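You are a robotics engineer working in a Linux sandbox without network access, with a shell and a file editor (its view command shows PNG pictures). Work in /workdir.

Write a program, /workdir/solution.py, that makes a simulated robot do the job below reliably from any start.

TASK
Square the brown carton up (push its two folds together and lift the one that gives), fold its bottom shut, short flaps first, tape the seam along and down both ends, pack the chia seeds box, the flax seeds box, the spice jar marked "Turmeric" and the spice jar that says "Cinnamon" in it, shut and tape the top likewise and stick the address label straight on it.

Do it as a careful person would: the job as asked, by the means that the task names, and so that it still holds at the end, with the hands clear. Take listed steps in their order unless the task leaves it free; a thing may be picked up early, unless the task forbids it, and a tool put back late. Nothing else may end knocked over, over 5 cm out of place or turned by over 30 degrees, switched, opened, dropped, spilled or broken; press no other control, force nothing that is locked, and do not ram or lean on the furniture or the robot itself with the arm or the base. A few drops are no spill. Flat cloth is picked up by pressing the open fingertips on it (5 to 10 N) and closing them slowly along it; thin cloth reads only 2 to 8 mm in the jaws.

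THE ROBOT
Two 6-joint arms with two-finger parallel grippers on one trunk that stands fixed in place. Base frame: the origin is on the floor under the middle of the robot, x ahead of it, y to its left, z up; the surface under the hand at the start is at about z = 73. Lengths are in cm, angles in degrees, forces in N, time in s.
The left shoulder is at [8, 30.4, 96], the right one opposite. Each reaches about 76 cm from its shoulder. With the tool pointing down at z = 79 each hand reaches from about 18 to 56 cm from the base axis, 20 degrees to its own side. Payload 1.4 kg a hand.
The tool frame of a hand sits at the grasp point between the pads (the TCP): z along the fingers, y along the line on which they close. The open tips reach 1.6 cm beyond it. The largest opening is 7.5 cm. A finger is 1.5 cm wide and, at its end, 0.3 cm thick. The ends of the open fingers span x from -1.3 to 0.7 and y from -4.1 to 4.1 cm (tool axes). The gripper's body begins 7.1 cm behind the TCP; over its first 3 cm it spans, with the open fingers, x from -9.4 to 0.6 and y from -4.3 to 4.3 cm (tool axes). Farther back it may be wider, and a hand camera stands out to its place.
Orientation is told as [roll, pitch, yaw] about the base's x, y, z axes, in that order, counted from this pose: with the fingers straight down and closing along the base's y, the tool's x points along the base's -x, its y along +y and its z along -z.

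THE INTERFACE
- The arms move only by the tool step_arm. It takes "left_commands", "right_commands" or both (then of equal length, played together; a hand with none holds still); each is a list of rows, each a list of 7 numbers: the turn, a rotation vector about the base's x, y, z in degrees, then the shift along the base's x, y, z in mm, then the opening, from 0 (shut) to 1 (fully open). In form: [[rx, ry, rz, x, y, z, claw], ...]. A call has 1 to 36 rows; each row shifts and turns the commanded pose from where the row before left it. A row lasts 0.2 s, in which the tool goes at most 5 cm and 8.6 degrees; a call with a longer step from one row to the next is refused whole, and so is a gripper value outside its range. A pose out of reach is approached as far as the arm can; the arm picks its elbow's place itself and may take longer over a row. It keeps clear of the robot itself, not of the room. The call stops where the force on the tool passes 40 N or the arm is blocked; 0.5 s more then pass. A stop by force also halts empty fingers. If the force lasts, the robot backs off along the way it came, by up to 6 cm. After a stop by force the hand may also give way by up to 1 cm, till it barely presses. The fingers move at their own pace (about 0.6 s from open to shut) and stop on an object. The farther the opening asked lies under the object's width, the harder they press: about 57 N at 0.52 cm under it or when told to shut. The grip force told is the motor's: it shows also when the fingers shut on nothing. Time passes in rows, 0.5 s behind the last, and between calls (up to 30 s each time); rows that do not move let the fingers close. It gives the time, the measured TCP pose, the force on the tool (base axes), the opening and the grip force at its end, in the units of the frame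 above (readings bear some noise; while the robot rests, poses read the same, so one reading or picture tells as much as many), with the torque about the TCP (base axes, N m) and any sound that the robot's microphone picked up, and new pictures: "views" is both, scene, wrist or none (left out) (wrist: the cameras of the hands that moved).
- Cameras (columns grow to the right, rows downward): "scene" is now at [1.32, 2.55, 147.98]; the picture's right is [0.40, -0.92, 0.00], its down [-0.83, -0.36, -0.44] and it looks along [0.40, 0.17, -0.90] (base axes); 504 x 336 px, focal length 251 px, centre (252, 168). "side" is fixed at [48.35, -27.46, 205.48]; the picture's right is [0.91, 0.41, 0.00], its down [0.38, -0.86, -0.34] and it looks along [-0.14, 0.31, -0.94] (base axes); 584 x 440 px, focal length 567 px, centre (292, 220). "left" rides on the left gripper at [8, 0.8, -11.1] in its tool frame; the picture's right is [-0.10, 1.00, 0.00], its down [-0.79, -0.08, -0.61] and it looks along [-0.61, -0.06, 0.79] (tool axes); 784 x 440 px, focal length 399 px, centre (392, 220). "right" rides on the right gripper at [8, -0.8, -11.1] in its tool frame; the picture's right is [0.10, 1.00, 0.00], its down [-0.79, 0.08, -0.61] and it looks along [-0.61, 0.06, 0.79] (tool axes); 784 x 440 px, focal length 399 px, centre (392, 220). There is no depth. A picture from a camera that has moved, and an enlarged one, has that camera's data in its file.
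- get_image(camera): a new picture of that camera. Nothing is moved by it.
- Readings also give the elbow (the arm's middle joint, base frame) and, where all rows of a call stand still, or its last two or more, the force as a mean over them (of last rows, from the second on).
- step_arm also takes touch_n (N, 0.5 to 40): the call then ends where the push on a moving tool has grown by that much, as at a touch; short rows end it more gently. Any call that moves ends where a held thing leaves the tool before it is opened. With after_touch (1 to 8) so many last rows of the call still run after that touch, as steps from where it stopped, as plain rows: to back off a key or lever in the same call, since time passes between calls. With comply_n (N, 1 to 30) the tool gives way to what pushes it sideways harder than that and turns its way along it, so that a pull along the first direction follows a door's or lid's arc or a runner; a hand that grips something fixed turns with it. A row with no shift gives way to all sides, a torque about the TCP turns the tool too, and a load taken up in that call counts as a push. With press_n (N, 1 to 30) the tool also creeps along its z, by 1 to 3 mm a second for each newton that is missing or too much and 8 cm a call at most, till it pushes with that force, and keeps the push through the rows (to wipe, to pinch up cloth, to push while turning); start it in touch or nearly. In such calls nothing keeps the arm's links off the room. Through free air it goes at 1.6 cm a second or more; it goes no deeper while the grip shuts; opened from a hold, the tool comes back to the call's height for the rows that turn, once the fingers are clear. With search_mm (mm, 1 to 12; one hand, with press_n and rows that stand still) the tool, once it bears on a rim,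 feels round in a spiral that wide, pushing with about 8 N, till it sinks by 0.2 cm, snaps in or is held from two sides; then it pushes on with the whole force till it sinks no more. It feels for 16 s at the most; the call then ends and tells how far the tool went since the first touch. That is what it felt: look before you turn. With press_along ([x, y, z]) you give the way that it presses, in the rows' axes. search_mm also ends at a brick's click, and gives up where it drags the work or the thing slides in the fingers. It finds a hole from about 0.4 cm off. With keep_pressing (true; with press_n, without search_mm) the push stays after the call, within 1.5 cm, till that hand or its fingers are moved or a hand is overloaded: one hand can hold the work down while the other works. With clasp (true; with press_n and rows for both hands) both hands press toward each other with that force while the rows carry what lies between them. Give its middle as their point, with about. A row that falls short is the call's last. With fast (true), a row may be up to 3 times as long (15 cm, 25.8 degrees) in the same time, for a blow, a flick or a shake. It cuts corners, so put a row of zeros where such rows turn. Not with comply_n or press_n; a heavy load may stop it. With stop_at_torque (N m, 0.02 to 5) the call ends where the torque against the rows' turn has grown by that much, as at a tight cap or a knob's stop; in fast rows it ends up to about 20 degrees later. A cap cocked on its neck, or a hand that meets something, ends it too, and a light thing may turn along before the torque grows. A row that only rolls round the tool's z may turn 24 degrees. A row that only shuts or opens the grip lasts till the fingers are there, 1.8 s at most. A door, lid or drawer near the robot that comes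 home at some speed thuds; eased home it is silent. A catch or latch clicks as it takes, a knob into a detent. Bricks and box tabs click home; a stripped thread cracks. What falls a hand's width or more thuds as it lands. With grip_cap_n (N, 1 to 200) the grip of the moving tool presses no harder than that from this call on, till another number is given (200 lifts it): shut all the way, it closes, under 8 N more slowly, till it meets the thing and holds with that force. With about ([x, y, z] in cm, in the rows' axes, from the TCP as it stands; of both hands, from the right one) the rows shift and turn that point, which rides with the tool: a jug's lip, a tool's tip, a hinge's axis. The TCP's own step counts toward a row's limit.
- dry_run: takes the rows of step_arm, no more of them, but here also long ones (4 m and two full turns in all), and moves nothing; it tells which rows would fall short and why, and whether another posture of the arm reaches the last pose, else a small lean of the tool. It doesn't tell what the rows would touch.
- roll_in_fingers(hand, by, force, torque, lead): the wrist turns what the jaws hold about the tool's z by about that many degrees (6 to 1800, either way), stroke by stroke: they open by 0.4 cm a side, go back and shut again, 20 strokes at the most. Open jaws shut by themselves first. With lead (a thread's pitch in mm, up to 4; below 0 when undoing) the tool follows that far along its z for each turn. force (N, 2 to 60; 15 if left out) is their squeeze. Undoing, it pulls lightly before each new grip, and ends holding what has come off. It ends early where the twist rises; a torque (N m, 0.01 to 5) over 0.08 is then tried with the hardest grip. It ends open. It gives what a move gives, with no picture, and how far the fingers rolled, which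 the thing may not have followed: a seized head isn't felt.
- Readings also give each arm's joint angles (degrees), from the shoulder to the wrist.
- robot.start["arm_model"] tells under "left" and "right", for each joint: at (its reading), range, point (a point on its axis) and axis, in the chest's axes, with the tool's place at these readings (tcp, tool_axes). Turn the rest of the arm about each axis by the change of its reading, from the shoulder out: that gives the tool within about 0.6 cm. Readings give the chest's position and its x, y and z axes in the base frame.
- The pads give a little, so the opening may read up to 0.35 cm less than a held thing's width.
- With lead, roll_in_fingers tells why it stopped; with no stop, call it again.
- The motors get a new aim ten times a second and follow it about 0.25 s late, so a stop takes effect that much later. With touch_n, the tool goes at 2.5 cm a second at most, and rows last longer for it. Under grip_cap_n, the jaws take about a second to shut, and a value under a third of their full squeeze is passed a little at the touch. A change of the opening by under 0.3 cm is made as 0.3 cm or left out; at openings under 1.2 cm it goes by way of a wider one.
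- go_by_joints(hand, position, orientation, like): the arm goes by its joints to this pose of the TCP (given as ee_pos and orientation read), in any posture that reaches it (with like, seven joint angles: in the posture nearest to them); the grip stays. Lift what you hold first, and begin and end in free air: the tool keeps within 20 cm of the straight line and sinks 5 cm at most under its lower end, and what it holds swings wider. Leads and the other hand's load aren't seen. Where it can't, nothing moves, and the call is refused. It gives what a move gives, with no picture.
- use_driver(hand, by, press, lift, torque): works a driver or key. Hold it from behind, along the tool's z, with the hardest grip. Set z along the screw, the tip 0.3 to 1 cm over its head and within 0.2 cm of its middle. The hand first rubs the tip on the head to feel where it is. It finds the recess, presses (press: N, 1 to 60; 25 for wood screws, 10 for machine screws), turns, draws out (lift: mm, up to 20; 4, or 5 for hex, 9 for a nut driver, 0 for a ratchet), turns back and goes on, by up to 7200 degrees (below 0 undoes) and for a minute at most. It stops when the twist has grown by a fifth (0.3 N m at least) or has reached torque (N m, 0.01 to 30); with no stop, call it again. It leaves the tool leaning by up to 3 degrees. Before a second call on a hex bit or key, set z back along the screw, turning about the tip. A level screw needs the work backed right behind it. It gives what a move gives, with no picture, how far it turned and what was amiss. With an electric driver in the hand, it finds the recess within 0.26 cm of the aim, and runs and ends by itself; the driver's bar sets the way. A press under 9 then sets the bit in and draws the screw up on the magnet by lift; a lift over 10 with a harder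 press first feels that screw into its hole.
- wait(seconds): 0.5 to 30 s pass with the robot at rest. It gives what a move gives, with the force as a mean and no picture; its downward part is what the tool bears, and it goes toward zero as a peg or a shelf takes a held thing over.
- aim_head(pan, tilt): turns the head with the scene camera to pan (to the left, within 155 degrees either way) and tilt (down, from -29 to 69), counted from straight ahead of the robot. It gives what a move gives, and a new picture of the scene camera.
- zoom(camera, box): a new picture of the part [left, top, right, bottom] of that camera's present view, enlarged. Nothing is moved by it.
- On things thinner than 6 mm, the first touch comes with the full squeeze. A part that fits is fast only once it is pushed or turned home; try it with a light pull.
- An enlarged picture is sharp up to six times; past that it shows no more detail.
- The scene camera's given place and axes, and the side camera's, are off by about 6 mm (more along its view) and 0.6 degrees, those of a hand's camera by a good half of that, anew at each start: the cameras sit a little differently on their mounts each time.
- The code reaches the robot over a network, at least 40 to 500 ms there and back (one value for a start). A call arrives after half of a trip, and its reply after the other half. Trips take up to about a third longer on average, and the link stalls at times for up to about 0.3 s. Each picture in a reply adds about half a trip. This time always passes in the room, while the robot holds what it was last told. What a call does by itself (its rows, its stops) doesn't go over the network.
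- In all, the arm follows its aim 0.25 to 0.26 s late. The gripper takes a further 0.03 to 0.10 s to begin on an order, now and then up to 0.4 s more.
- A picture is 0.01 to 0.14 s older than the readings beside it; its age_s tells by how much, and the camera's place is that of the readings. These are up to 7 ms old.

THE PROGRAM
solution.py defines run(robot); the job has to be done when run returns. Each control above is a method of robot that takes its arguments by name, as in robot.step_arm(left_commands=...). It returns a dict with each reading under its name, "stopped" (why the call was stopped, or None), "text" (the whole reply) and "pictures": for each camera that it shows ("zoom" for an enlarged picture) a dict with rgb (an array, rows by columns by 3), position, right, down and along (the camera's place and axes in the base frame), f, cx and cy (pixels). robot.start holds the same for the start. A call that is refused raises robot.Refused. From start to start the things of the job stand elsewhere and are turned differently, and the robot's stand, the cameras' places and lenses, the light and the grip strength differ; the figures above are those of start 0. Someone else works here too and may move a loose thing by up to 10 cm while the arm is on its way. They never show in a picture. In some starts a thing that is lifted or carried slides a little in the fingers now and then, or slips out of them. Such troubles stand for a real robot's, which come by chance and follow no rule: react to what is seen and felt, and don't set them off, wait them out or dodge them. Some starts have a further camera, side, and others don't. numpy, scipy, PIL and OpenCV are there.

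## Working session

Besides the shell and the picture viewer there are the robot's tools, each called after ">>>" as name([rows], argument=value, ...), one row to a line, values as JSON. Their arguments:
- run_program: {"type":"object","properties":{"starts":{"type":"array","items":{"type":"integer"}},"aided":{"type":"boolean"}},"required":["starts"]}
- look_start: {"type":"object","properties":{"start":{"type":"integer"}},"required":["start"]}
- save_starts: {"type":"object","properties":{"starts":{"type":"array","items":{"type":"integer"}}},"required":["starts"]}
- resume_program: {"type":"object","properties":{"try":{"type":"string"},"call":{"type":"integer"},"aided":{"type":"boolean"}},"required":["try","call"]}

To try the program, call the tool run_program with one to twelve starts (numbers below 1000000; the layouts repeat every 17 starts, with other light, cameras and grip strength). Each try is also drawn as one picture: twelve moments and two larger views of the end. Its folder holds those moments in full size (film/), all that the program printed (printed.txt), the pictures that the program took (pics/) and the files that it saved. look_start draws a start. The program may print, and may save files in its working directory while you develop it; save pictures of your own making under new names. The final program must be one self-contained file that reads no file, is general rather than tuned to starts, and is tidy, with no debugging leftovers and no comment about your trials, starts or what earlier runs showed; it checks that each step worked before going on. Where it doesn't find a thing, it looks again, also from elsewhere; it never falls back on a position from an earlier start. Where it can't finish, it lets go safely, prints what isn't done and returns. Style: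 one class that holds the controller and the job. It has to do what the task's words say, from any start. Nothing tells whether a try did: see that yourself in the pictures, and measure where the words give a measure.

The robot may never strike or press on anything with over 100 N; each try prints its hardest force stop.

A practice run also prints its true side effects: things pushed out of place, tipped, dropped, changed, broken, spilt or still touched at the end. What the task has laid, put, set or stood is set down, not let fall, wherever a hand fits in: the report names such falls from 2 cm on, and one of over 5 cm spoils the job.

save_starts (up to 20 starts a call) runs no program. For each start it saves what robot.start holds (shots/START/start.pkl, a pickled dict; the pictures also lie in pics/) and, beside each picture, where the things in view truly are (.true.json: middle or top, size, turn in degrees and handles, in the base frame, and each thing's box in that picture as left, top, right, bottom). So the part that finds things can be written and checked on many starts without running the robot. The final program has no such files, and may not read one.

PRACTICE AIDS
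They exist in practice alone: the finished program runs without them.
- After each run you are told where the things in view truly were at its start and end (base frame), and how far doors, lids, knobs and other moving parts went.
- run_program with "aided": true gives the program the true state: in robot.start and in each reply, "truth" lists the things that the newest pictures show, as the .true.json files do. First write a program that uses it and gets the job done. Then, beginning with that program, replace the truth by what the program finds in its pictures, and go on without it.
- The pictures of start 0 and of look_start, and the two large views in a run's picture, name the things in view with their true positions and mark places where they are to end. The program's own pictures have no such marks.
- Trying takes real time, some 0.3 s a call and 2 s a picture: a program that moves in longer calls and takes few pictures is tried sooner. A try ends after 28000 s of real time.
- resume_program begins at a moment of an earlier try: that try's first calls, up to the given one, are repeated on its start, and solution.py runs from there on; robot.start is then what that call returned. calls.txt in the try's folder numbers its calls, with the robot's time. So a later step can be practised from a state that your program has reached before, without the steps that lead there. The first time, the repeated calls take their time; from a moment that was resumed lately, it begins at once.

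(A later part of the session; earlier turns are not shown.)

```bash
cd /workdir && cat dev/wrap.py dev/all.py; for s in 38 47; do echo "=== $s"; ./lg 079_start$s "tape the top" 60 200; done
```

```text
import pickle, base64, zlib, time, traceback
np.set_printoptions(precision=2, suppress=True, linewidth=170)
def pack(o):
    if isinstance(o, dict):
        return {k: (('png', cv2.imencode('.png', v)[1].tobytes()) if k == 'rgb' else pack(v)) for k, v in o.items()}
    return type(o)(pack(v) for v in o) if isinstance(o, (list, tuple)) else o
def unpack(o):
    if isinstance(o, dict):
        return {k: (cv2.imdecode(np.frombuffer(v[1], np.uint8), 1) if k == 'rgb' else unpack(v)) for k, v in o.items()}
    return type(o)(unpack(v) for v in o) if isinstance(o, (list, tuple)) else o
def keep(name, o): pickle.dump(pack(o), open(name + '.pkl', 'wb'))
def fetch(name): return unpack(pickle.load(open(name, 'rb')))
class Dev(CartonPacker):
    def __init__(s, robot):
        super().__init__(robot); s.n = 0; s.truth = robot.start.get('truth', []); s.t0 = time.time()
        if STATE:
            d = unpack(pickle.loads(base64.b64decode(STATE))); [d.pop(k, None) for k in ('reading', 'verbose', 'first', 'last')]; s.__dict__.update(d); s.solids.setdefault('unknown', [])
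    def call(s, name, **a):
        r = super().call(name, **a); s.n += 1
        if 'truth' in r: s.truth = r['truth']
        if name == 'step_arm' and (r['stopped'] or 'out of reach' in r['text']):
            print(f'[{s.n}] STOP', [l for l in r['text'].splitlines() if not l.startswith(('left_', 'right_', 'clock', 'chest', 'head'))])
            for h in SIDE:
                if h + '_commands' in a:
                    print('  ', h, 'now', r[h + '_joint angles'], 'F', r[h + '_contact_force'])
                    if s.verbose: print(np.c_[np.arange(1, len(s.sent[h]) + 1), inverse(h, s.sent[h])[0], inverse(h, s.sent[h])[1]].round(0))
        return r
    verbose = False
    def send(s, targets, options):
        s.sent = targets; return super().send(targets, options)
    def state(s):
        d = {k: v for k, v in s.__dict__.items() if k not in ('robot', 'truth', 't0', 'last_rate', 'sent') and not callable(v)}
        d['reading'] = {k: v for k, v in s.reading.items() if k not in ('pictures', 'truth')}
        if d['head']: d['head'] = dict(d['head'], rgb=0 * d['head']['rgb'])
        return d
    def mark(s, tag):
        keep(f'st_{s.n:04d}_{tag}', s.state()); print(f"[{s.n}] {tag} t={s.reading['clock']:.0f} real={time.time()-s.t0:.0f} cpu={time.process_time():.0f}")
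    def true(s, name): return [t for t in s.truth if t['name'] == name]
    def tell(s, tag='', look=True):
        if look: s.call('get_image', camera='scene')
        print(f'[{s.n}]', tag, ' '.join((t['name'][13:].replace('bottom','B').replace('top','T').replace(' flap','').replace(' wall','W').replace(' ','')+'=%.0f'%t['now'] if 'now' in t else f"C={t['centre']} yaw {t['yaw']} tilt {t['tilt']}") for t in sorted(s.truth,key=lambda t:t['name']) if t['name'].startswith('brown') and 'inside' not in t['name'] and ('now' not in t or abs(t['now'])>1.5) and not t['name'].endswith(('back wall','left wall'))))
    def note(s, *a):
        if a[0] in ('m', 'SEARCH'): return s.mine(*a)
        if a[0] not in ('steer', 'probe', 'touch') or s.verbose: print('  ', *[('%.2f' % x if isinstance(x, float) else x) for x in a])
    def mine(s, tag='', q=0, c=None):
        c = c or s.carton; f = c['frame']
        print(f"  {tag} q={q:.2f} at {f[:3,3].round(1)} yaw {yaw_of(f):.1f} skew {c['skew']:.0f} up {c['upper'].round()}", end=' '); s.tell()
    def permitted(s, ways):
        r = super().permitted(ways)
        if not r: print('x', end='')
        return r
    def best(s, what, rating, cost=0, ways_of=None):
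        try: k = super().best(what, rating, cost, ways_of)
        except Trouble:
            if len(rating) == len(s.last_rate[-1]): s.why(2)
            raise
        if (s.verbose or rating[k] < -.05) and len(rating) == len(s.last_rate[-1]): print('  ' + what, f'ok {(rating>0).sum()}/{len(rating)}', end=''); s.why(pick=[k])
        return k
    first, last = 0, 99
    def steps(s):
        def wrapped(i, name, step):
            def go():
                try: step()
                except Trouble as e:
                    print(f'[{s.n}] in', [f.name for f in traceback.extract_tb(e.__traceback__)[1:] if f.name != '<lambda>']); raise
                s.mark('%02d' % i + ''.join(w[:4] for w in name.split() if w not in ('the', 'carton')))
            return name, go
        return [wrapped(i, *st) for i, st in enumerate(super().steps()) if s.first <= i <= s.last]
    def snap(s, scale=3):
        s.photo(s.carton['frame'][None, :3, 3], scale)
    def rate(s, hand, candidates, obstacles, **options):
        r = super().rate(hand, candidates, obstacles, **options); s.last_rate = hand, candidates, obstacles, options, r; return r
    def why(s, count=3, pick=None):
        hand, C, obstacles, options, r = s.last_rate
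        for k in (np.argsort(-r)[:count] if pick is None else pick):
            a, m = s.solve(hand, C[k]); room = s.clearance(hand, a, obstacles, **options); i = room.argmin(); t = 2 * options.get('tips', 0)
            c, rad = s.balls(hand, a, options.get('opening')); d = np.array([(box_distance(c, o) - rad)[i, t:-2] for o in obstacles]); j, ball = np.unravel_index(d.argmin(), d.shape)
            f = obstacles[j][0]; f = f[i] if f.ndim == 3 else f
            print(f'  why {hand} #{k} {r[k]:.2f}: margin {m.min():.0f}@{m.argmin()} q={a[m.argmin()].round()} jump {abs(np.diff(a,axis=0)).max(initial=0):.0f} room {room.min():.1f}@{i} (solid {d.min():.1f} ball {ball+t}/{len(rad)} at {c[i,ball+t].round()} box {f[:3,3].round()} {obstacles[j][1].round(1)}) z={C[k][i][:3,2]} x={C[k][i][:3,0]}')
def peek(b, hand, target, direction, dist=20, **o):
    """dev: points the hand camera at target from a direction"""
    n = 3000; R = np.random.default_rng(1)
    d = unit(unit(direction) + R.normal(0, .15, (n, 3))); eye = target + d * dist
    cam = tool(-d, R.normal(size=(n, 3)), eye - TIP * d)
    F = cam @ turn(Y, 25) @ shift((-8, 0, 11.1))
    r = b.rate(hand, F[:, None], b.obstacles())
    k = np.argmax(np.minimum(r, .8) + d @ unit(direction) * 5 - abs(b.solve(hand, F)[0] - b.aimed_angles(hand)).max(1) / 900)
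    return b.travel(hand, F[k], hold=2, views='wrist')['pictures'][hand]
def full(b, tag):
    b.call('get_image', camera='scene')
    print(tag, ' '.join(t['name'][13:].replace('bottom','B').replace('top','T').replace(' flap','').replace(' wall','W').replace(' ','')+'=%.1f'%t['now'] if 'now' in t else f"C={t['centre']} yaw {t['yaw']}" for t in sorted(b.truth,key=lambda t:t['name']) if t['name'].startswith('brown') and 'inside' not in t['name']))
def run(robot):
    import sys
    out = sys.stdout; sys.stdout = open('log.txt', 'w', buffering=1)
    b = Dev(robot)
    try: b.do_job(); b.park(); keep('end', b.look(carton_top(b.carton)[None, :3, 3], 5))
    except Exception: traceback.print_exc(file=sys.stdout)
    sys.stdout = out; L = open('log.txt').read().splitlines()
    print(*[l[:110] for l in L if 'TROUBLE' in l][:4], L[-1][:110], sep='\n')
=== 38
Gave up: did not get hold of the flap Not done: tape the top, stick the label on, put the tape gun back, take the hands away
=== 47
Gave up: found no way to fold a flap Not done: tape the top, stick the label on, put the tape gun back, take the hands away
```

```bash
cd /workdir && for s in 38 47; do echo "=== $s"; ./lg 079_start$s "13fold" 40 220; grep -n "^   tape" runs/079_start$s/log.txt; done
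```

```text
=== 38
[502] 13foldlongtopflap t=1302 real=1633 cpu=112
 gun [ 0.04 -0.19 -0.29 -0.07 0.37 -0.21] 0.50
[540] STOP ['right hand out of reach, approached as far as the arm can: row 11 (row 11: the arm would meet the other arm; short by 0.9 cm and 0.0 degrees)', 
 left now [34.7, 56.1, 0.0, 61.3, 32.8, 54.0, 2.4] F [-0.6, 0.5, 14.1]
 right now [65.6, -8.3, 0.0, 134.5, -13.9, 126.5, -32.1] F [0.4, 0.5, -5.5]
[542] in ['tape_shut', 'tape_seam', 'roll_tape', 'follow', 'send', 'send']
 TROUBLE an arm was stopped: out of reach
 SEARCH q=1.24 at [ 45.3 -18.2 78.2] yaw -50.0 skew 90 up [24 87 57 86] [563] backT=90
[563] in ['tape_shut', 'shut_long_flaps', 'fold_long_flap', 'turn_flap', 'best', 'best']
 TROUBLE found no way to fold a flap
 SEARCH q=1.23 at [ 45.3 -18.2 78.2] yaw -49.9 skew 90 up [24 89 57 87] [577] backT=90
[577] in ['tape_shut', 'shut_long_flaps', 'fold_long_flap', 'turn_flap', 'best', 'best']
 TROUBLE found no way to fold a flap
 SEARCH q=1.24 at [ 45.3 -18.1 78.2] yaw -49.8 skew 90 up [23 88 58 86] [591] backT=90
[601] in ['tape_shut', 'shut_long_flaps', 'fold_long_flap', 'turn_flap', 'take_flap']
 TROUBLE did not get hold of the flap
 SEARCH q=1.23 at [ 45.3 -18.1 78.2] yaw -49.7 skew 90 up [23 88 58 83] [616] backT=90
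[624] in ['tape_shut', 'shut_long_flaps', 'fold_long_flap', 'turn_flap', 'take_flap']
 TROUBLE did not get hold of the flap
Gave up: did not get hold of the flap Not done: tape the top, stick the label on, put the tape gun back, take the hands away
55:   tape [-1.26 -0.44 -1.33 -0.46]
=== 47
[574] 13foldlongtopflap t=1516 real=1858 cpu=174
 gun [ 0.08 -0.03 -0.13 0.04 0.54 -0 ] 0.48
 m q=1.16 at [ 44.6 -18.1 78.2] yaw -48.2 skew 91 up [88 87 88 90] [622] C=[49.9, -13.7, 78.0] yaw -48.0 tilt 90 backB=90 backT=90 frontT=90 rightT=90
 tape [-1.27 -0.51 -0.73 -0.5 ]
[623] in ['tape_shut']
 TROUBLE the tape does not hold the seam
 SEARCH q=1.21 at [ 44.3 -17.8 78.2] yaw -48.1 skew 90 up [25 88 57 87] [638] backT=90
[638] in ['tape_shut', 'shut_long_flaps', 'fold_long_flap', 'turn_flap', 'best', 'best']
 TROUBLE found no way to fold a flap
 SEARCH q=1.21 at [ 44.3 -17.8 78.2] yaw -48.2 skew 90 up [25 87 57 89] [652] backT=90
[652] in ['tape_shut', 'shut_long_flaps', 'fold_long_flap', 'turn_flap', 'best', 'best']
 TROUBLE found no way to fold a flap
 SEARCH q=1.21 at [ 44.3 -17.8 78.2] yaw -48.3 skew 90 up [25 88 57 86] [667] backT=90
[667] in ['tape_shut', 'shut_long_flaps', 'fold_long_flap', 'turn_flap', 'best', 'best']
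 TROUBLE found no way to fold a flap
 SEARCH q=1.21 at [ 44.3 -17.8 78.2] yaw -48.3 skew 90 up [25 88 57 89] [681] backT=90
[681] in ['tape_shut', 'shut_long_flaps', 'fold_long_flap', 'turn_flap', 'best', 'best']
 TROUBLE found no way to fold a flap
Gave up: found no way to fold a flap Not done: tape the top, stick the label on, put the tape gun back, take the hands away
58:   tape [-1.25 -0.5  -1.31 -0.49]
148:   tape [-1.27 -0.51 -0.73 -0.5 ]
```

```bash
cd /workdir && cat src/b_models.py | sed -n 1,140p; grep -n "def flute_angle" -A32 src/b_vision.py; cat S.py | head -80
```

```text
# ---------------------------------------------------------------- the carton

# Inner measures of the carton; its frame has x along the long walls and z along the tube.
LENGTH, WIDTH, HEIGHT, BOARD, FLAP = 18., 13., 9.6, .35, 6.5
NEAR, RIGHT, FAR, LEFT = range(4)


def wall_frames(carton):
    """A frame in the middle of each wall's inner face, with x along the wall and y pointing inwards."""
    lean = WIDTH * np.array([cos(carton['skew']), sin(carton['skew']), 0])
    first, second = np.array([(-LENGTH / 2, -WIDTH / 2, 0), (LENGTH / 2, -WIDTH / 2, 0)])
    middles = (first + second) / 2, second + lean / 2, (first + second) / 2 + lean, first + lean / 2
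    headings = 0, carton['skew'], 180, carton['skew'] + 180
    return [carton['frame'] @ shift(middle) @ turn(Z, heading) for middle, heading in zip(middles, headings)]


def flap_frame(carton, wall, angle, end=1):
    """A frame in the middle of a flap's crease, with z along the flap and y off its inner face."""
    crease = HEIGHT / 2 - BOARD * (wall % 2)
    return wall_frames(carton)[wall] @ turn(Y, 90 - 90 * end) @ shift(crease * Z) @ turn(X, -np.asarray(angle))


def carton_panels(carton):
    panels = {}
    for wall, frame in enumerate(wall_frames(carton)):
        half, crease = (WIDTH if wall % 2 else LENGTH) / 2, HEIGHT / 2 - BOARD * (wall % 2)
        panels['wall', wall] = box(frame, (-half, -BOARD, -crease), (half, 0, crease))
        for name, end in (('upper', 1), ('lower', -1)):
            panels[name, wall] = box(flap_frame(carton, wall, carton[name][wall], end),
                                     (.2 - half, -BOARD, 0), (half - .2, 0, FLAP))
    return panels


def carton_middle(carton):
    """The middle of the tube in the carton's frame."""
    return WIDTH / 2 * np.array([cos(carton['skew']), sin(carton['skew']) - 1, 0])


def carton_top(carton):
    """A frame in the middle of the shut upper flaps' outer face, with x along their seam."""
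    return carton['frame'] @ shift(carton_middle(carton) + (HEIGHT / 2 + BOARD) * Z)


def carton_solids(carton):
    return list(carton_panels(carton).values())


def moved(carton, offset=(0, 0, 0), yaw=0):
    """The carton's state after a shift and a turn about its middle."""
    return dict(carton, frame=shift(offset) @ turn(Z, yaw, apply(carton['frame'], carton_middle(carton))) @ carton['frame'])


def lying(carton):
    return abs(carton['frame'][2, 2]) < .5


def resting(carton, frame, x, y):
    """A pose of the carton, moved so that it rests on the table with its middle over x, y."""
    points = np.concatenate([corners(solid) for solid in carton_solids(dict(carton, frame=frame))])
    return shift((x - frame[0, 3], y - frame[1, 3], TABLE - points[:, 2].min())) @ frame


def tipped(carton, x, y):
    """The state after a quarter turn away from the robot. A lying carton's upper flaps are those that point at the robot."""
    frame = resting(carton, turn(carton['frame'][:3, 0], -90) @ carton['frame'], x, y)
    if lying(carton):
        return dict(carton, frame=frame)
    opposite = [FAR, RIGHT, NEAR, LEFT]
    return {'frame': frame @ turn(X, 180), 'skew': 90, 'upper': carton['lower'][opposite], 'lower': carton['upper'][opposite]}


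def variants(carton):
    """The states that a carton may be in if its creases have not kept or taken their bends."""
    rigid = carton['lower'].min() > 80
    if lying(carton):
        return [dict(carton, skew=skew) for skew in ([90] if rigid else [2, 20, 38, 55, 72, 88, 110])]
    uppers = carton['upper'], (0, 0, 0, 0), (0, 60, 0, 60), (0, 88, 42, 88), (42, 88, 42, 88), (90, 90, 90, 90)
    return [dict(carton, skew=skew, upper=np.array(upper, float))
            for skew in ([90] if rigid else [45, 65, 88, 112]) for upper in uppers if abs(skew - 90) < 10 or max(upper) < 70]


def moving_panels(cartons):
    """The panels of a carton that passes through several states, each with one pose for each state."""
    states = [carton_panels(carton) for carton in cartons]
    return {name: (np.array([state[name][0] for state in states]), half) for name, (_, half) in states[0].items()}


def lying_carton(x, y, yaw, skew):
    """The carton on its front wall, whose middle is at x, y."""
    frame = standing(x, y, yaw, TABLE + BOARD + WIDTH / 2) @ turn(X, 90)
    return {'frame': frame, 'skew': skew, 'upper': np.zeros(4), 'lower': np.zeros(4)}


def outline(solids):
    """Boxes as a model to fit: their edges and themselves."""
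    solids = list(solids)
    return np.concatenate([box_edges(solid) for solid in solids]), solids


def drum(frame, radius, low, high):
    """A cylinder round a frame's z as a model to fit."""
    edges = np.concatenate([ring_edges(frame, z * Z, radius) for z in (low, high)])
    half = .97 * radius * np.array([cos(22.5), sin(22.5)])
    return edges, [box(frame @ turn(Z, angle), (*-half, low), (*half, high)) for angle in (0, 45, 90, 135)]


def joined(*models):
    return np.concatenate([edges for edges, _ in models]), [solid for _, solids in models for solid in solids]



# ---------------------------------------------------------------- the other things

TRAY_SIZE, TRAY_FLOOR = (24., 35.), TABLE + .5
PACKET_SIZE, JAR_RADIUS, GOODS_HEIGHT = (5.6, 3.6), 2.15, 7.4
LABEL_SIZE, FEEDER_HEIGHT = (9., 5.8), 7.5
# The tape gun lies on its side, with x towards its nose; it tapes with its -y ahead.
GUN_LEVEL, GUN_WEIGHT, TAPING_LEAN = TRAY_FLOOR + 2.9, 4.5, 20
ROLL, ROLLER, ROLLER_RADIUS = np.array([3.7, .7, 0]), np.array([14.2, -5.22, 0]), 1.05
ROLLER_END = LENGTH / 2 + BOARD + ROLLER_RADIUS  # from the carton's middle to the roller on an end wall


def slab(frame, size, height):
    return box(frame, (-size[0] / 2, -size[1] / 2, 0), (size[0] / 2, size[1] / 2, height))


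def tray_model(values):
    return outline([slab(standing(*values), TRAY_SIZE, .9)])


def packet_model(values, floor=TRAY_FLOOR):
    return outline([slab(standing(*values, floor), np.subtract(PACKET_SIZE, .2), GOODS_HEIGHT - .1)])


def jar_model(values, floor=TRAY_FLOOR):
    frame = standing(*values[:2], 0, floor)
    return joined(drum(frame, JAR_RADIUS, .1, 4.6), drum(frame, 1.95, 5.5, 7.3))


def goods_solid(jar, frame):
165:def flute_angle(picture, carton, wall):
166-    """The angle of an upper long flap at which the flutes of its cut edge show; None if they show at none."""
167-    angles, line = np.arange(-25., 71), np.outer(np.arange(-8.5, 8.5, .2), X) + (0, -BOARD / 2, FLAP)
168-    pixels = project(picture, apply(flap_frame(carton, wall, angles), line))
169-    changes, free = abs(np.diff(tones(sample(picture['rgb'], pixels))[..., 0])), sample(uncovered(picture), pixels)[:, 1:]
170-    clearness = (np.minimum(changes, .3) * free).sum(1) / (free.sum(1) + 4)
171-    return angles[clearness.argmax()] if clearness.max() > .135 else None
172-
173-
174-def shrunk(picture, factor):
175-    size = np.array(picture['rgb'].shape[1::-1]) // factor
176-    images = {key: cv2.resize(picture[key][:size[1] * factor, :size[0] * factor], tuple(size), interpolation=cv2.INTER_AREA)
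177-              for key in ('rgb', 'likeness')}
178-    return dict(picture, **images, **{key: picture[key] / factor for key in ('f', 'cx', 'cy')})
179-
180-
181-def table_grid(low, high, pitch, height):
182-    return np.stack(np.meshgrid(np.arange(low[0], high[0], pitch), np.arange(low[1], high[1], pitch), height,
183-                                indexing='ij'), -1)[:, :, 0]
184-
185-
186-def top_view(picture, points):
187-    """The tones that a picture shows at a grid of points; NaN where it does not show them."""
188-    depth = (points - picture['position']) @ picture['along']
189-    pixels = np.where(depth[..., None] > 1, project(picture, points), -9).clip(-9, 9999)
190-    size = (points[1, 0, 0] - points[0, 0, 0]) * picture['f'] / np.median(abs(depth))
191-    image = tones(sample(cv2.GaussianBlur(picture['rgb'], (0, 0), max(.3, .4 * size)), pixels))
192-    image[sample(uncovered(picture), pixels) < .99] = np.nan
193-    return image
194-
195-
196-def grain(image):
197-    """The fine pattern of a top view with its contrast evened out; 0 where nothing is known."""
"""from S import * : the program's code for offline work"""
import glob as _g, sys as _s
_src=''.join(open(f).read() for f in sorted(_g.glob('/workdir/src/[a-y]_*.py')))+'\n\nSTATE=None\n'+open('/workdir/dev/wrap.py').read()
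open('/tmp/S_src.py','w').write(_src)
exec(compile(_src,'/tmp/S_src.py','exec'))
import glob, json, os, sys
from PIL import Image
def loadpic(f):
    d=json.load(open(f.replace('.png','.json')))
    d={k:(np.array(v) if isinstance(v,list) else v) for k,v in d.items()}
    d['rgb']=np.array(Image.open(f).convert('RGB')); return d
def sheet(ims,cols,scale=1,out='/workdir/view/a.png'):
    ims=[cv2.resize(i,None,fx=scale,fy=scale,interpolation=cv2.INTER_AREA if scale<1 else cv2.INTER_CUBIC) for i in ims]
    ims=[i if i.ndim==3 else np.dstack([i]*3) for i in ims]
    h=max(i.shape[0] for i in ims); w=max(i.shape[1] for i in ims); rows=-(-len(ims)//cols)
    M=np.zeros((h*rows,w*cols,3),np.uint8)
    for k,i in enumerate(ims): M[k//cols*h:k//cols*h+i.shape[0],k%cols*w:k%cols*w+i.shape[1]]=i
    Image.fromarray(M).save(out)
def label(im,t): 
    im=np.ascontiguousarray(im); cv2.putText(im,str(t),(3,22),0,.8,(0,0,0),4); cv2.putText(im,str(t),(3,22),0,.8,(255,255,0),2); return im
if os.path.exists('/workdir/view/a.png'): os.remove('/workdir/view/a.png')
def truth(s):
    T={}
    for f in glob.glob(f'/workdir/shots/{s%17}/pics/*.true.json'):
        for t in json.load(open(f))['things']:
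            if t not in T.setdefault(t['name'],[]) and all(t.get('centre')!=u.get('centre') for u in T[t['name']]): T[t['name']].append(t)
    return T
def latest(s,name): return fetch(sorted(glob.glob(f'/workdir/runs/*_start{s}/{name}.pkl'))[-1])
def draw(pic,model,values,im=None,col=(0,255,255),crop=3):
    im=pic['rgb'].copy() if im is None else im; edges,solids=model(np.array(values,float))
    P=np.concatenate([np.linspace(a,b,max(2,int(np.linalg.norm(b-a)/.45))) for a,b in edges])
    P=P[~hidden(pic['position'],P,solids+pic.get('solids',[]),pic.get('balls'))]; uv=project(pic,P)
    for u,v in uv:
        if 0<=u<im.shape[1]-1 and 0<=v<im.shape[0]-1: im[int(round(v)),int(round(u))]=col; 
    if crop is None: return im
    m=crop*pic['f']/80; lo=np.maximum(uv.min(0)-m,0).astype(int); hi=(uv.max(0)+m).astype(int)
    return im[lo[1]:hi[1],lo[0]:hi[0]]
class Still:
    def __init__(s,start): s.start=pickle.load(open(f'/workdir/shots/{start%17}/start.pkl','rb'))
def mosaic(run, numbers, b=None):
    """stitches stored zoom tiles (picture numbers) as photo() does"""
    T=[loadpic(f'/workdir/runs/{run}/pics/{n:03d}_zoom.png') for n in numbers]
    cx=max(t['cx'] for t in T); cy=max(t['cy'] for t in T); h,w=T[0]['rgb'].shape[:2]
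    O=[(int(round(cx-t['cx'])),int(round(cy-t['cy']))) for t in T]
    im=np.full((max(o[1] for o in O)+h,max(o[0] for o in O)+w,3),np.nan,np.float32)
    for t,(l,u) in zip(T,O):
        part=t['rgb'].astype(np.float32); win=im[u:u+h,l:l+w]; sh=(win.max(-1)<245)&(part.max(-1)<245)
        win[:]=part*win[sh].sum(0)/part[sh].sum(0) if sh.sum()>50 else part
    im*=min(1.6,235/np.percentile(im,99.5)); p=dict(T[0],rgb=im.clip(0,255).astype(np.uint8),cx=cx,cy=cy)
    return seen_from(p,camera_pose(p)@b.head_error) if b else p
def bot(run, call):
    b=Dev(Still(0)); d=fetch(glob.glob(f'/workdir/runs/{run}/st_{call:04d}*')[0]); b.__dict__.update(d); return b
```

```bash
cd /workdir && sed -n '/13fold/,/TROUBLE/p' runs/079_start47/log.txt | cut -c1-150; ls runs/079_start47/pics | tail -60 | tr '\n' ' '; sed -n 618,626p runs/079_start47/calls.txt | cut -c1-150
```

```text
[574] 13foldlongtopflap t=1516 real=1858 cpu=174
   confirm tape gun 0.69 303
   gun [ 0.08 -0.03 -0.13  0.04  0.54 -0.  ] 0.48
   roll [12.55  0.04 -5.3 ] 
   roll [10.32 -0.06 -5.27]  rip
   roll [10.35 -0.02 -0.64]  snap, rip, rip
   roll [11.33  0.17 -0.12] 
   roll [8.06 0.37 1.  ] 
   roll [7.73 0.05 0.87]  rip
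   roll [ 2.06 -0.07  0.88]  rip, rip
   roll [-7.86 -0.37  1.  ]  rip, rip, rip, rip rip,
   roll [-11.02   0.15  -1.13] 
   roll [-9.76 -0.61 -1.21]  rip
   roll [-9.7  -0.68 -5.19]  snap, rip
   roll [-9.78 -0.26 -5.14]  snap
   roll [-13.46  -0.1    3.73] 
  m q=1.16 at [ 44.6 -18.1  78.2] yaw -48.2 skew 91 up [88. 87. 88. 90.] [622]  C=[49.9, -13.7, 78.0] yaw -48.0 tilt 90 backB=90 backT=90 frontT=90 ri
   tape [-1.27 -0.51 -0.73 -0.5 ]
[623] in ['tape_shut']
   TROUBLE the tape does not hold the seam
687_zoom.json 687_zoom.png 688_zoom.json 688_zoom.png 689_zoom.json 689_zoom.png 690_zoom.json 690_zoom.png 691_zoom.json 691_zoom.png 692_zoom.json 692_zoom.png 693_scene.json 693_scene.png 698_zoom.json 698_zoom.png 699_zoom.json 699_zoom.png 700_zoom.json 700_zoom.png 701_zoom.json 701_zoom.png 702_zoom.json 702_zoom.png 703_zoom.json 703_zoom.png 704_zoom.json 704_zoom.png 705_zoom.json 705_zoom.png 706_zoom.json 706_zoom.png 707_zoom.json 707_zoom.png 708_scene.json 708_scene.png 712_zoom.json 712_zoom.png 713_zoom.json 713_zoom.png 714_zoom.json 714_zoom.png 715_zoom.json 715_zoom.png 716_zoom.json 716_zoom.png 717_zoom.json 717_zoom.png 718_zoom.json 718_zoom.png 719_zoom.json 719_zoom.png 720_zoom.json 720_zoom.png 721_zoom.json 721_zoom.png 722_scene.json 722_scene.png 726_zoom.json 726_zoom.png 618 1643.8 s step_arm
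619 1645.4 s step_arm
620 1646.9 s step_arm
621 1647.0 s zoom
622 1648.6 s get_image
623 1648.8 s zoom
624 1650.0 s step_arm
625 1652.3 s step_arm
626 1653.7 s step_arm
```

```bash
cd /workdir && ls runs/079_start47/pics/*.png | xargs -n1 basename | awk -F_ '$1>=610 && $1<=645' | tr '\n' ' '; cat > /tmp/v.py <<'E'
from S import *
ims=[label(loadpic(f'runs/079_start47/pics/{n}')['rgb'],n[:3]) for n in sys.argv[1:]]
sheet(ims,2,1.5)
E
./py /tmp/v.py 621_zoom.png 623_zoom.png; grep -h "^   roll" runs/079_start*/log.txt | awk '{print}' | grep -c snap
```

```text
613_zoom.png 614_scene.png 615_zoom.png 618_zoom.png 624_zoom.png 632_zoom.png 22Traceback (most recent call last):
  File "/tmp/v.py", line 2, in <module>
    ims=[label(loadpic(f'runs/079_start47/pics/{n}')['rgb'],n[:3]) for n in sys.argv[1:]]
               ~~~~~~~^^^^^^^^^^^^^^^^^^^^^^^^^^^^^^
  File "/workdir/S.py", line 9, in loadpic
    d=json.load(open(f.replace('.png','.json')))
                ~~~~^^^^^^^^^^^^^^^^^^^^^^^^^^^
FileNotFoundError: [Errno 2] No such file or directory: 'runs/079_start47/pics/621_zoom.json'
```

View /workdir/view/a.png

```text
The path /workdir/view/a.png does not exist. Please provide a valid path.
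```

```bash
cd /workdir && ls runs/079_start47/pics/*.png | xargs -n1 basename | awk -F_ '$1>=590 && $1<=660' | tr '\n' ' '; grep -n "zoom\|get_image\|aim_head" runs/079_start47/calls.txt | awk '$1+0>570 && $1+0<640' | tr '\n' ';'
```

```text
596_zoom.png 597_scene.png 602_zoom.png 613_zoom.png 614_scene.png 615_zoom.png 618_zoom.png 624_zoom.png 632_zoom.png 573:573 1515.7 s zoom;574:574 1517.3 s get_image;575:575 1517.6 s zoom;578:578 1524.2 s zoom;584:584 1541.0 s zoom;592:592 1556.6 s zoom;621:621 1647.0 s zoom;622:622 1648.6 s get_image;623:623 1648.8 s zoom;628:628 1658.2 s zoom;629:629 1658.4 s zoom;630:630 1658.7 s zoom;631:631 1659.0 s zoom;632:632 1659.2 s zoom;633:633 1659.5 s zoom;634:634 1663.2 s zoom;635:635 1663.5 s zoom;636:636 1663.8 s zoom;637:637 1664.1 s zoom;638:638 1674.1 s get_image;
```

```bash
cd /workdir && ./py /tmp/v.py 613_zoom.png 615_zoom.png 618_zoom.png 624_zoom.png
```

```text
(no output)
```

View /workdir/view/a.png

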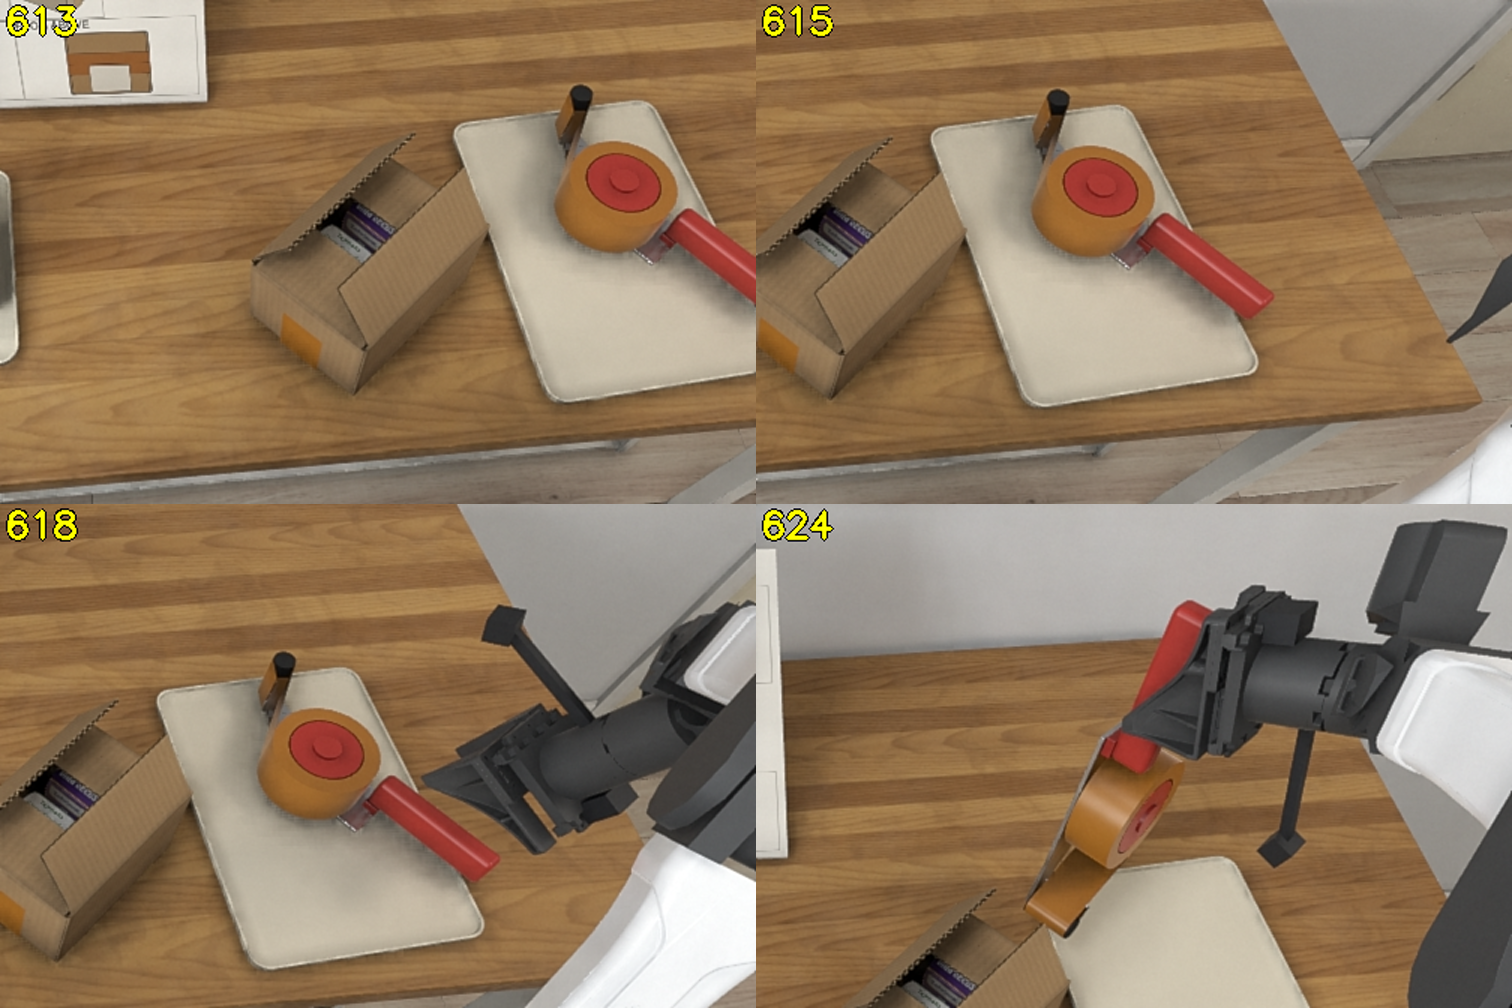

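```bash
cd /workdir && ls runs/079_start47/pics/*.png | xargs -n1 basename | awk -F_ '$1>=630 && $1<=680' | tr '\n' ' '; cat > /tmp/v.py <<'E'
from S import *
ims=[label(loadpic(glob.glob(f'runs/{sys.argv[1]}/pics/{int(n):03d}_*.png')[0])['rgb'],n[:3]) for n in sys.argv[2:]]
sheet(ims,2,1.5 if len(ims)<3 else 1.1)
E
./py /tmp/v.py 079_start47 $(ls runs/079_start47/pics/*zoom.png | xargs -n1 basename | awk -F_ '$1>=633 && $1<=680 {print $1}' | head -2)
```

```text
632_zoom.png 662_zoom.png 663_scene.png 664_zoom.png 669_zoom.png 670_zoom.png 671_zoom.png 672_zoom.png 673_zoom.png 674_zoom.png 675_zoom.png 676_zoom.png 677_zoom.png 678_zoom.png 679_scene.png 
```

View /workdir/view/a.png

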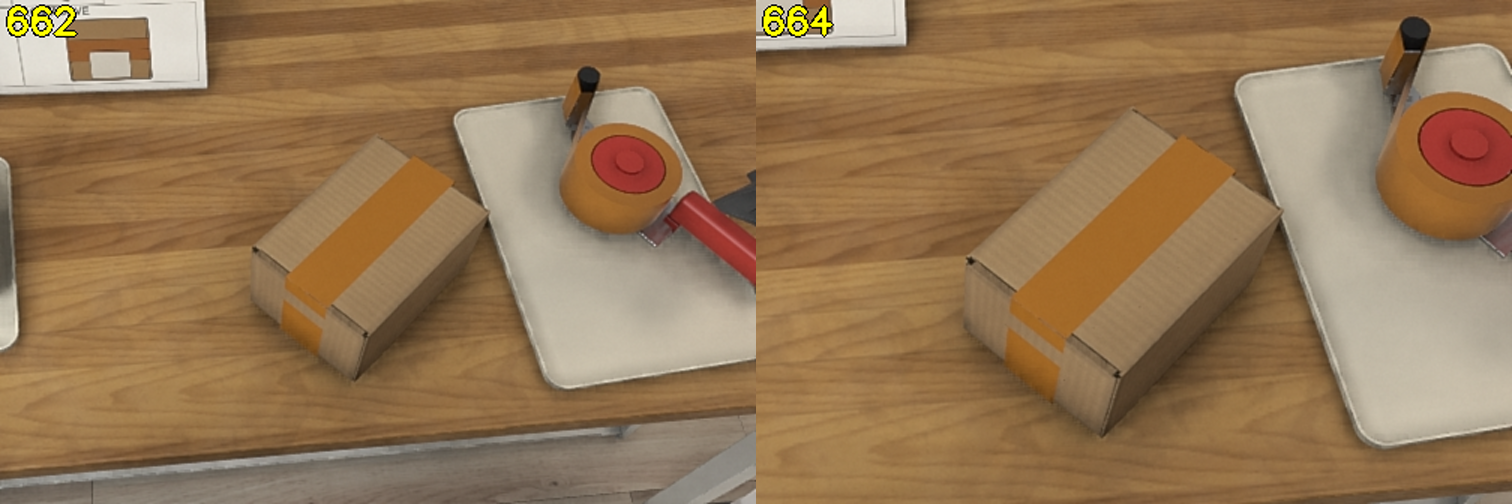

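```bash
cd /workdir && cat > /tmp/r.py <<'E'
import glob,re
for f in sorted(glob.glob('runs/07[0-9]_start*/log.txt')):
    L=open(f).read().splitlines(); seqs=[]; cur=None
    for l in L:
        if l.startswith('   gun ['): cur=[]; seqs.append(cur)
        if l.startswith('   roll') and cur is not None:
            v=[float(x) for x in re.findall(r'-?\d+\.?\d*',l.split(']')[0])]; cur.append((v,'snap' in l))
    for c in seqs:
        if len(c)>8:
            print(f[5:16],' '.join(f"{v[0]:.1f}/{v[2]:.1f}{'*' if s else ''}" for v,s in c[1:]))
E
python3 /tmp/r.py | cut -c1-170; cat src/j_gun.py
```

```text
070_start19 10.0/-5.3 10.0/-0.9 11.2/0.1 7.8/1.1 7.4/1.0 2.0/0.9 -8.3/1.0 -10.9/-0.8 -9.7/-0.8 -9.7/-4.7 -9.7/-5.0* -13.3/4.0
070_start22 10.0/-5.0 10.1/-0.4 10.9/0.1 7.5/1.3 7.2/1.1 1.7/1.1 -8.2/1.3 -11.2/-0.7 -9.9/-0.8 -9.9/-4.7 -9.7/-4.9* -13.8/4.1
070_start22 10.2/-5.1 10.3/-0.6 10.9/0.1 7.6/1.0 7.2/0.8 1.6/0.8 -8.4/1.1 -11.3/-0.7 -9.6/-0.7 -9.6/-4.7 -9.6/-4.9* -13.6/4.2
070_start23 9.9/-5.4 9.8/-0.7 11.1/-0.1 7.8/1.2 7.6/1.2 2.4/1.1 -8.2/0.8 -11.0/-0.8 -9.8/-0.7 -9.8/-4.5 -9.9/-5.0* -13.2/4.0
070_start23 10.3/-5.4 10.2/-0.8* 11.4/-0.1 8.1/0.8 7.8/0.7 2.2/0.7 -7.9/0.6 -10.8/-0.8 -9.6/-0.8 -9.6/-4.8 -9.7/-4.9* -13.3/4.0
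070_start24 10.0/-5.2 10.1/-0.7 11.2/0.1 7.8/1.3 7.4/1.2 2.0/1.1 -8.2/1.3 -11.3/-0.8 -10.0/-0.8 -9.9/-4.6 -9.7/-5.0* -13.6/4.1
070_start24 10.2/-5.2 10.2/-0.6* 11.5/0.0 8.0/1.0 7.7/0.9 1.9/0.9 -7.9/1.1 -10.8/-0.7 -9.7/-0.7 -9.7/-4.8 -9.7/-4.9* -13.3/4.0
070_start25 10.1/-5.0 10.2/-0.5 11.1/-0.0 7.9/1.1 7.7/0.9 2.2/0.9 -8.1/1.1 -10.9/-0.8 -9.7/-0.8 -9.7/-4.8 -9.6/-5.1* -13.2/3.9
070_start25 10.2/-5.2 10.2/-0.7 11.2/0.0 7.9/0.8 7.4/0.7 1.7/0.7 -8.5/0.8 -10.8/-0.9 -9.6/-0.7 -9.6/-4.7 -9.7/-4.8* -13.1/4.0
070_start27 10.1/-5.4 10.1/-0.6 11.2/-0.1 8.2/1.2 6.7/1.2 6.3/1.1 2.3/1.1 -7.9/1.1 -10.9/-0.8 -9.8/-0.9 -9.7/-4.8 -9.7/-5.0* -13.4/3.8
070_start27 10.0/-5.2 10.1/-0.7* 11.3/0.0 7.8/1.0 7.4/0.9 2.0/0.9 -8.1/0.8 -11.0/-0.7 -9.9/-0.7 -9.8/-4.6 -9.9/-4.7* -13.3/4.1
070_start31 9.9/-5.1 9.9/-0.7 11.2/0.1 7.8/1.5 7.5/1.5 3.0/1.6 -7.8/1.4 -11.4/-0.7 -10.6/-0.6 -10.6/-4.6 -10.5/-4.8* -13.6/4.2
070_start32 10.2/-5.2 10.1/-0.8 11.4/0.1 8.0/1.2 7.7/1.1 2.4/1.1 -7.9/1.3 -11.1/-0.8 -10.5/-0.9 -10.4/-4.8 -10.3/-4.9* -13.4/4.2
070_start33 10.2/-5.3 10.2/-0.8 11.2/-0.2 8.2/1.3 6.9/1.3 6.5/1.1 2.4/1.1 -8.1/1.1 -10.9/-0.8 -9.8/-0.8 -9.7/-4.5 -9.7/-5.0*
070_start33 10.2/-5.3 10.2/-0.8 11.2/-0.0 8.1/1.2 7.7/1.1 2.1/1.1 -8.2/1.1 -10.9/-0.9 -9.7/-0.8 -9.7/-4.6 -9.6/-5.0* -13.4/3.8
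070_start33 10.2/-5.2 10.3/-0.8* 11.2/-0.1 8.0/0.9 7.7/0.8 1.9/0.8 -8.2/0.8 -11.2/-0.9 -9.7/-0.8 -9.7/-4.8 -9.7/-4.8* -13.3/3.9
079_start34 9.8/-5.2 9.8/-0.7 11.0/0.2 7.6/1.2 7.2/1.1 2.0/1.0 -8.3/0.9 -11.1/-0.7 -10.0/-0.8 -10.0/-4.6 -9.7/-4.9* -13.4/4.2
079_start36 9.9/-4.9 10.0/-0.5 11.3/0.1 7.8/1.2 7.6/1.0 2.5/1.0 -7.8/1.0 -10.7/-0.7 -9.7/-0.8 -9.7/-4.7 -9.6/-5.1* -13.2/4.0
079_start36 10.0/-5.2* 10.1/-0.7 11.4/-0.0 8.0/1.0 7.6/0.8 2.2/0.8 -7.8/0.9 -10.8/-0.7 -9.8/-0.7 -9.8/-4.7 -9.8/-4.8* -13.3/4.0
079_start37 10.0/-5.3 9.8/-0.2 11.3/-0.1 7.7/1.2 7.5/1.1 2.8/1.1 -7.8/1.1 -11.0/-1.0 -9.6/-0.8 -9.6/-4.7 -9.1/-5.1* -13.4/3.9
079_start38 10.1/-5.3 10.1/-0.7 11.2/-0.1 7.8/1.2 7.5/1.1 2.4/1.1 -11.1/-0.8 -10.2/-0.9 -10.2/-4.7 -10.2/-5.1* -13.3/4.0
079_start38 10.3/-5.6 10.3/-1.2* 11.4/-0.1 8.3/0.9 7.0/0.9 6.6/0.8 2.1/0.8 -7.9/0.9 -11.1/-1.3 -10.0/-1.1 -9.9/-5.1* -9.9/-5.2*
079_start45 9.9/-5.4 9.9/-0.8 11.3/-0.1 7.7/1.3 7.4/1.2 2.2/1.2 -8.0/1.1 -11.0/-1.0 -9.0/-0.7 -9.0/-4.4 -8.7/-5.0* -13.4/3.9
079_start46 10.0/-5.2 10.0/-0.7 11.1/0.2 8.0/1.4 6.7/1.4 6.5/1.2 2.4/1.2 -7.9/1.2 -10.9/-0.7 -10.2/-0.8 -9.9/-4.8 -9.9/-5.0* -13.4/4.2
079_start46 10.1/-5.2 10.1/-0.6* 11.3/0.1 8.0/1.1 7.6/0.9 2.2/0.9 -7.9/0.9 -10.8/-0.7 -10.0/-0.7 -9.9/-4.7 -10.0/-4.8* -13.2/4.3
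079_start47 10.1/-5.5 10.1/-0.9 11.3/0.1 8.0/1.0 7.6/0.9 2.2/0.9 -8.2/0.8 -10.9/-0.9 -9.8/-1.0 -9.8/-4.9 -9.7/-5.1* -13.3/3.9
079_start47 10.3/-5.3 10.3/-0.6* 11.3/-0.1 8.1/1.0 7.7/0.9 2.1/0.9 -7.9/1.0 -11.0/-1.1 -9.8/-1.2 -9.7/-5.2* -9.8/-5.1* -13.5/3.7
079_start48 9.8/-5.1 9.8/-0.5 11.0/0.2 7.8/1.8 7.6/1.7 2.9/1.7 -8.0/1.3 -11.5/-0.8 -10.7/-0.9 -10.8/-4.6 -10.6/-4.7* -13.5/4.1
079_start49 10.3/-5.0 10.2/-0.6 11.4/0.3 8.3/1.3 7.1/1.3 6.7/1.2 2.5/1.2 -7.9/1.4 -10.9/-0.5 -10.0/-0.7 -10.0/-4.4 -10.0/-4.7* -13.2/4.3
079_start50 10.0/-5.3 10.0/-0.8 11.1/0.0 7.7/1.3 7.4/1.2 2.1/1.1 -8.3/1.1 -11.1/-0.8 -10.2/-1.0 -10.1/-4.8 -10.1/-5.0* -13.6/4.0
079_start50 10.3/-5.4 10.3/-0.9* 11.3/-0.2 8.0/0.9 7.6/0.8 1.9/0.8 -8.1/0.9 -11.3/-0.9 -9.8/-0.9 -9.8/-4.7 -9.7/-4.9* -13.6/3.9

    # ------------------------------------------------------------ the tape gun

    def look_for_gun(self):
        points = corners(slab(self.solids['trays'][1][0], (46, 46), 4))
        self.clear_view(np.concatenate([corners(solid) for solid in self.solids['tape gun']]))
        picture = self.look(points)
        self.take_tone_of_wood(picture)
        self.search(self.find_gun, picture, self.solids['trays'][1][0][:3, 3])

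    def gun_ways(self, places, camera_side):
        """For places (x, y, yaw) of the lying gun and for several grips: poses over the handle and at it, and a rating."""
        lean, place = ([TAPING_LEAN], [-5.8]) if camera_side > 0 else grid([28, 40, 15, 0, -10], [-7.3])
        grips = gun_grip(camera_side, np.array(lean), np.array(place))
        frames = standing(*np.transpose(places), GUN_LEVEL)[:, None] @ grips
        ways = shift([8 * Z, 3 * Z, 0 * Z]) @ frames[:, :, None]
        rating = self.rate('right', ways.reshape(-1, 3, 4, 4), self.obstacles(['tape gun']), opening=5, tips=4)
        return ways, rating.reshape(ways.shape[:2]), grips

    def take_gun(self, camera_side):
        """Takes the gun by its handle and lifts it, with the hand's camera towards its nose (1) or away (-1)."""
        place = self.things['tape gun']
        (ways,), (rating,), grips = self.gun_ways([place], camera_side)
        index = self.best('take the tape gun', rating)
        way = ways[index]
        self.travel('right', way[0], 5, hold=0)
        self.confirm('tape gun', self.solids['tape gun'], lambda change: gun_model(change @ standing(*place, GUN_LEVEL)))
        self.move('right', *way[1:], step=1, hold=2)
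        self.grip('right', 0, hold=6, grip_cap_n=200)
        if not 1.6 < self.width('right') < 2.8:
            self.grip('right', 5)
            self.move('right', way[0])
            raise Trouble('did not get hold of the tape gun')
        grip = np.linalg.inv(standing(*place, GUN_LEVEL)) @ self.hand_pose('right')
        grip[1, 3] = grips[index][1, 3]
        self.load['right'] = gun_load(grip)
        self.solids['tape gun'] = []
        self.move('right', way[1], way[0], step=1.2)

    def measure_gun(self):
        """Corrects how the gun sits in the hand, from the head's view of it. Returns how well it fits."""
        held, hand = self.load['right']['frame'], self.hand_pose('right')
        picture = self.look(np.concatenate([corners(solid) for solid in gun_solids(hand @ held)]))

        def changed(values):
            return shift(values[:3]) @ pose(spin(values[3:])) @ held

        guesses = [(0, 0, 0, 0, angle, 0) for angle in (0, -6, 6, -14, 14)]
        values, quality = fit_best([picture], lambda v: gun_model(hand @ changed(v)), guesses, (.5, .3, .3, 1.2, 4, 1.2), keep=2)
        self.note('gun', values, quality)
        self.load['right'] = gun_load(np.linalg.inv(changed(values)))
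        return quality

    def lay_gun(self, place):
        """Lays the held gun down at a place (x, y, yaw)."""
        frame = standing(*place, GUN_LEVEL)
        down = frame @ np.linalg.inv(self.load['right']['frame'])
        self.travel('right', shift(6 * Z) @ down, hold=0)
        self.move('right', shift(1.5 * Z) @ down, shift(-.3 * Z) @ down, step=.7, hold=2)
        self.load['right'] = None
        self.move('right', down)
        self.grip('right', 5)
        self.things['tape gun'], self.solids['tape gun'] = np.array(place), gun_solids(frame)
        self.move('right', shift(8 * Z) @ down, hold=0)

    def turn_gun_for_taping(self):
        """Turns the gun on its tray until the wrist can take it with its camera towards the nose."""
        x, y, yaw = self.things['tape gun']
        if self.gun_ways([(x, y, yaw)], 1)[1].max() > .3:
            return
        tray = self.solids['trays'][1][0]
        places = np.column_stack(grid(tray[0, 3] + np.array([-3, 0, 3]), tray[1, 3] + np.array([-2, 0]), np.arange(0, 70, 5)))
        rating = np.minimum(self.gun_ways(places, 1)[1].max(1), self.gun_ways(places, -1)[1].max(1))
        place = places[self.best('turn the tape gun', rating, np.linalg.norm((places - (x, y, yaw)) * (.05, .05, .01), axis=1))]
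        self.take_gun(-1)
        self.lay_gun(place)
        self.look_for_gun()

    def fetch_gun(self):
        self.look_for_gun()
        if self.gun_home is None:
            self.gun_home = self.things['tape gun']
        self.turn_gun_for_taping()
        self.take_gun(1)

    def return_gun(self):
        """Puts the gun back as it lay."""
        for _ in range(3):
            self.look_for_gun()
            apart = self.things['tape gun'] - self.gun_home
            if np.linalg.norm(apart[:2]) < 2 and abs(wrap(apart[2])) < 12:
                return
            self.take_gun(-1)
            self.lay_gun(self.gun_home)
        raise Trouble('the tape gun does not lie as it did')
```

```bash
cd /workdir && ls runs/079_start46 runs/079_start46/film
```

```text
runs/079_start46:
calls.txt
end.pkl
film
film.png
log.txt
pics
printed.txt
solution.py
st_0066_00looktablover.pkl
st_0126_01squaup.pkl
st_0140_02stanbottup.pkl
st_0183_03foldshorbottflap.pkl
st_0232_04foldlongbottflap.pkl
st_0292_05tapebott.pkl
st_0303_06tipover.pkl
st_0316_07stanupri.pkl
st_0338_08packchiaseedbox.pkl
st_0359_09packflaxseedbox.pkl
st_0380_10packturmjar.pkl
st_0401_11packcinnjar.pkl
st_0413_12foldshortopflap.pkl
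st_0477_13foldlongtopflap.pkl
st_0538_14tapetop.pkl
st_0574_15sticlabeon.pkl
st_0588_16puttapegunback.pkl
st_0588_17takehandaway.pkl

runs/079_start46/film:
00_0s.png
01_54s.png
02_120s.png
03_249s.png
04_363s.png
05_518s.png
06_684s.png
07_804s.png
08_920s.png
09_1128s.png
10_1293s.png
11_1563s.png
```

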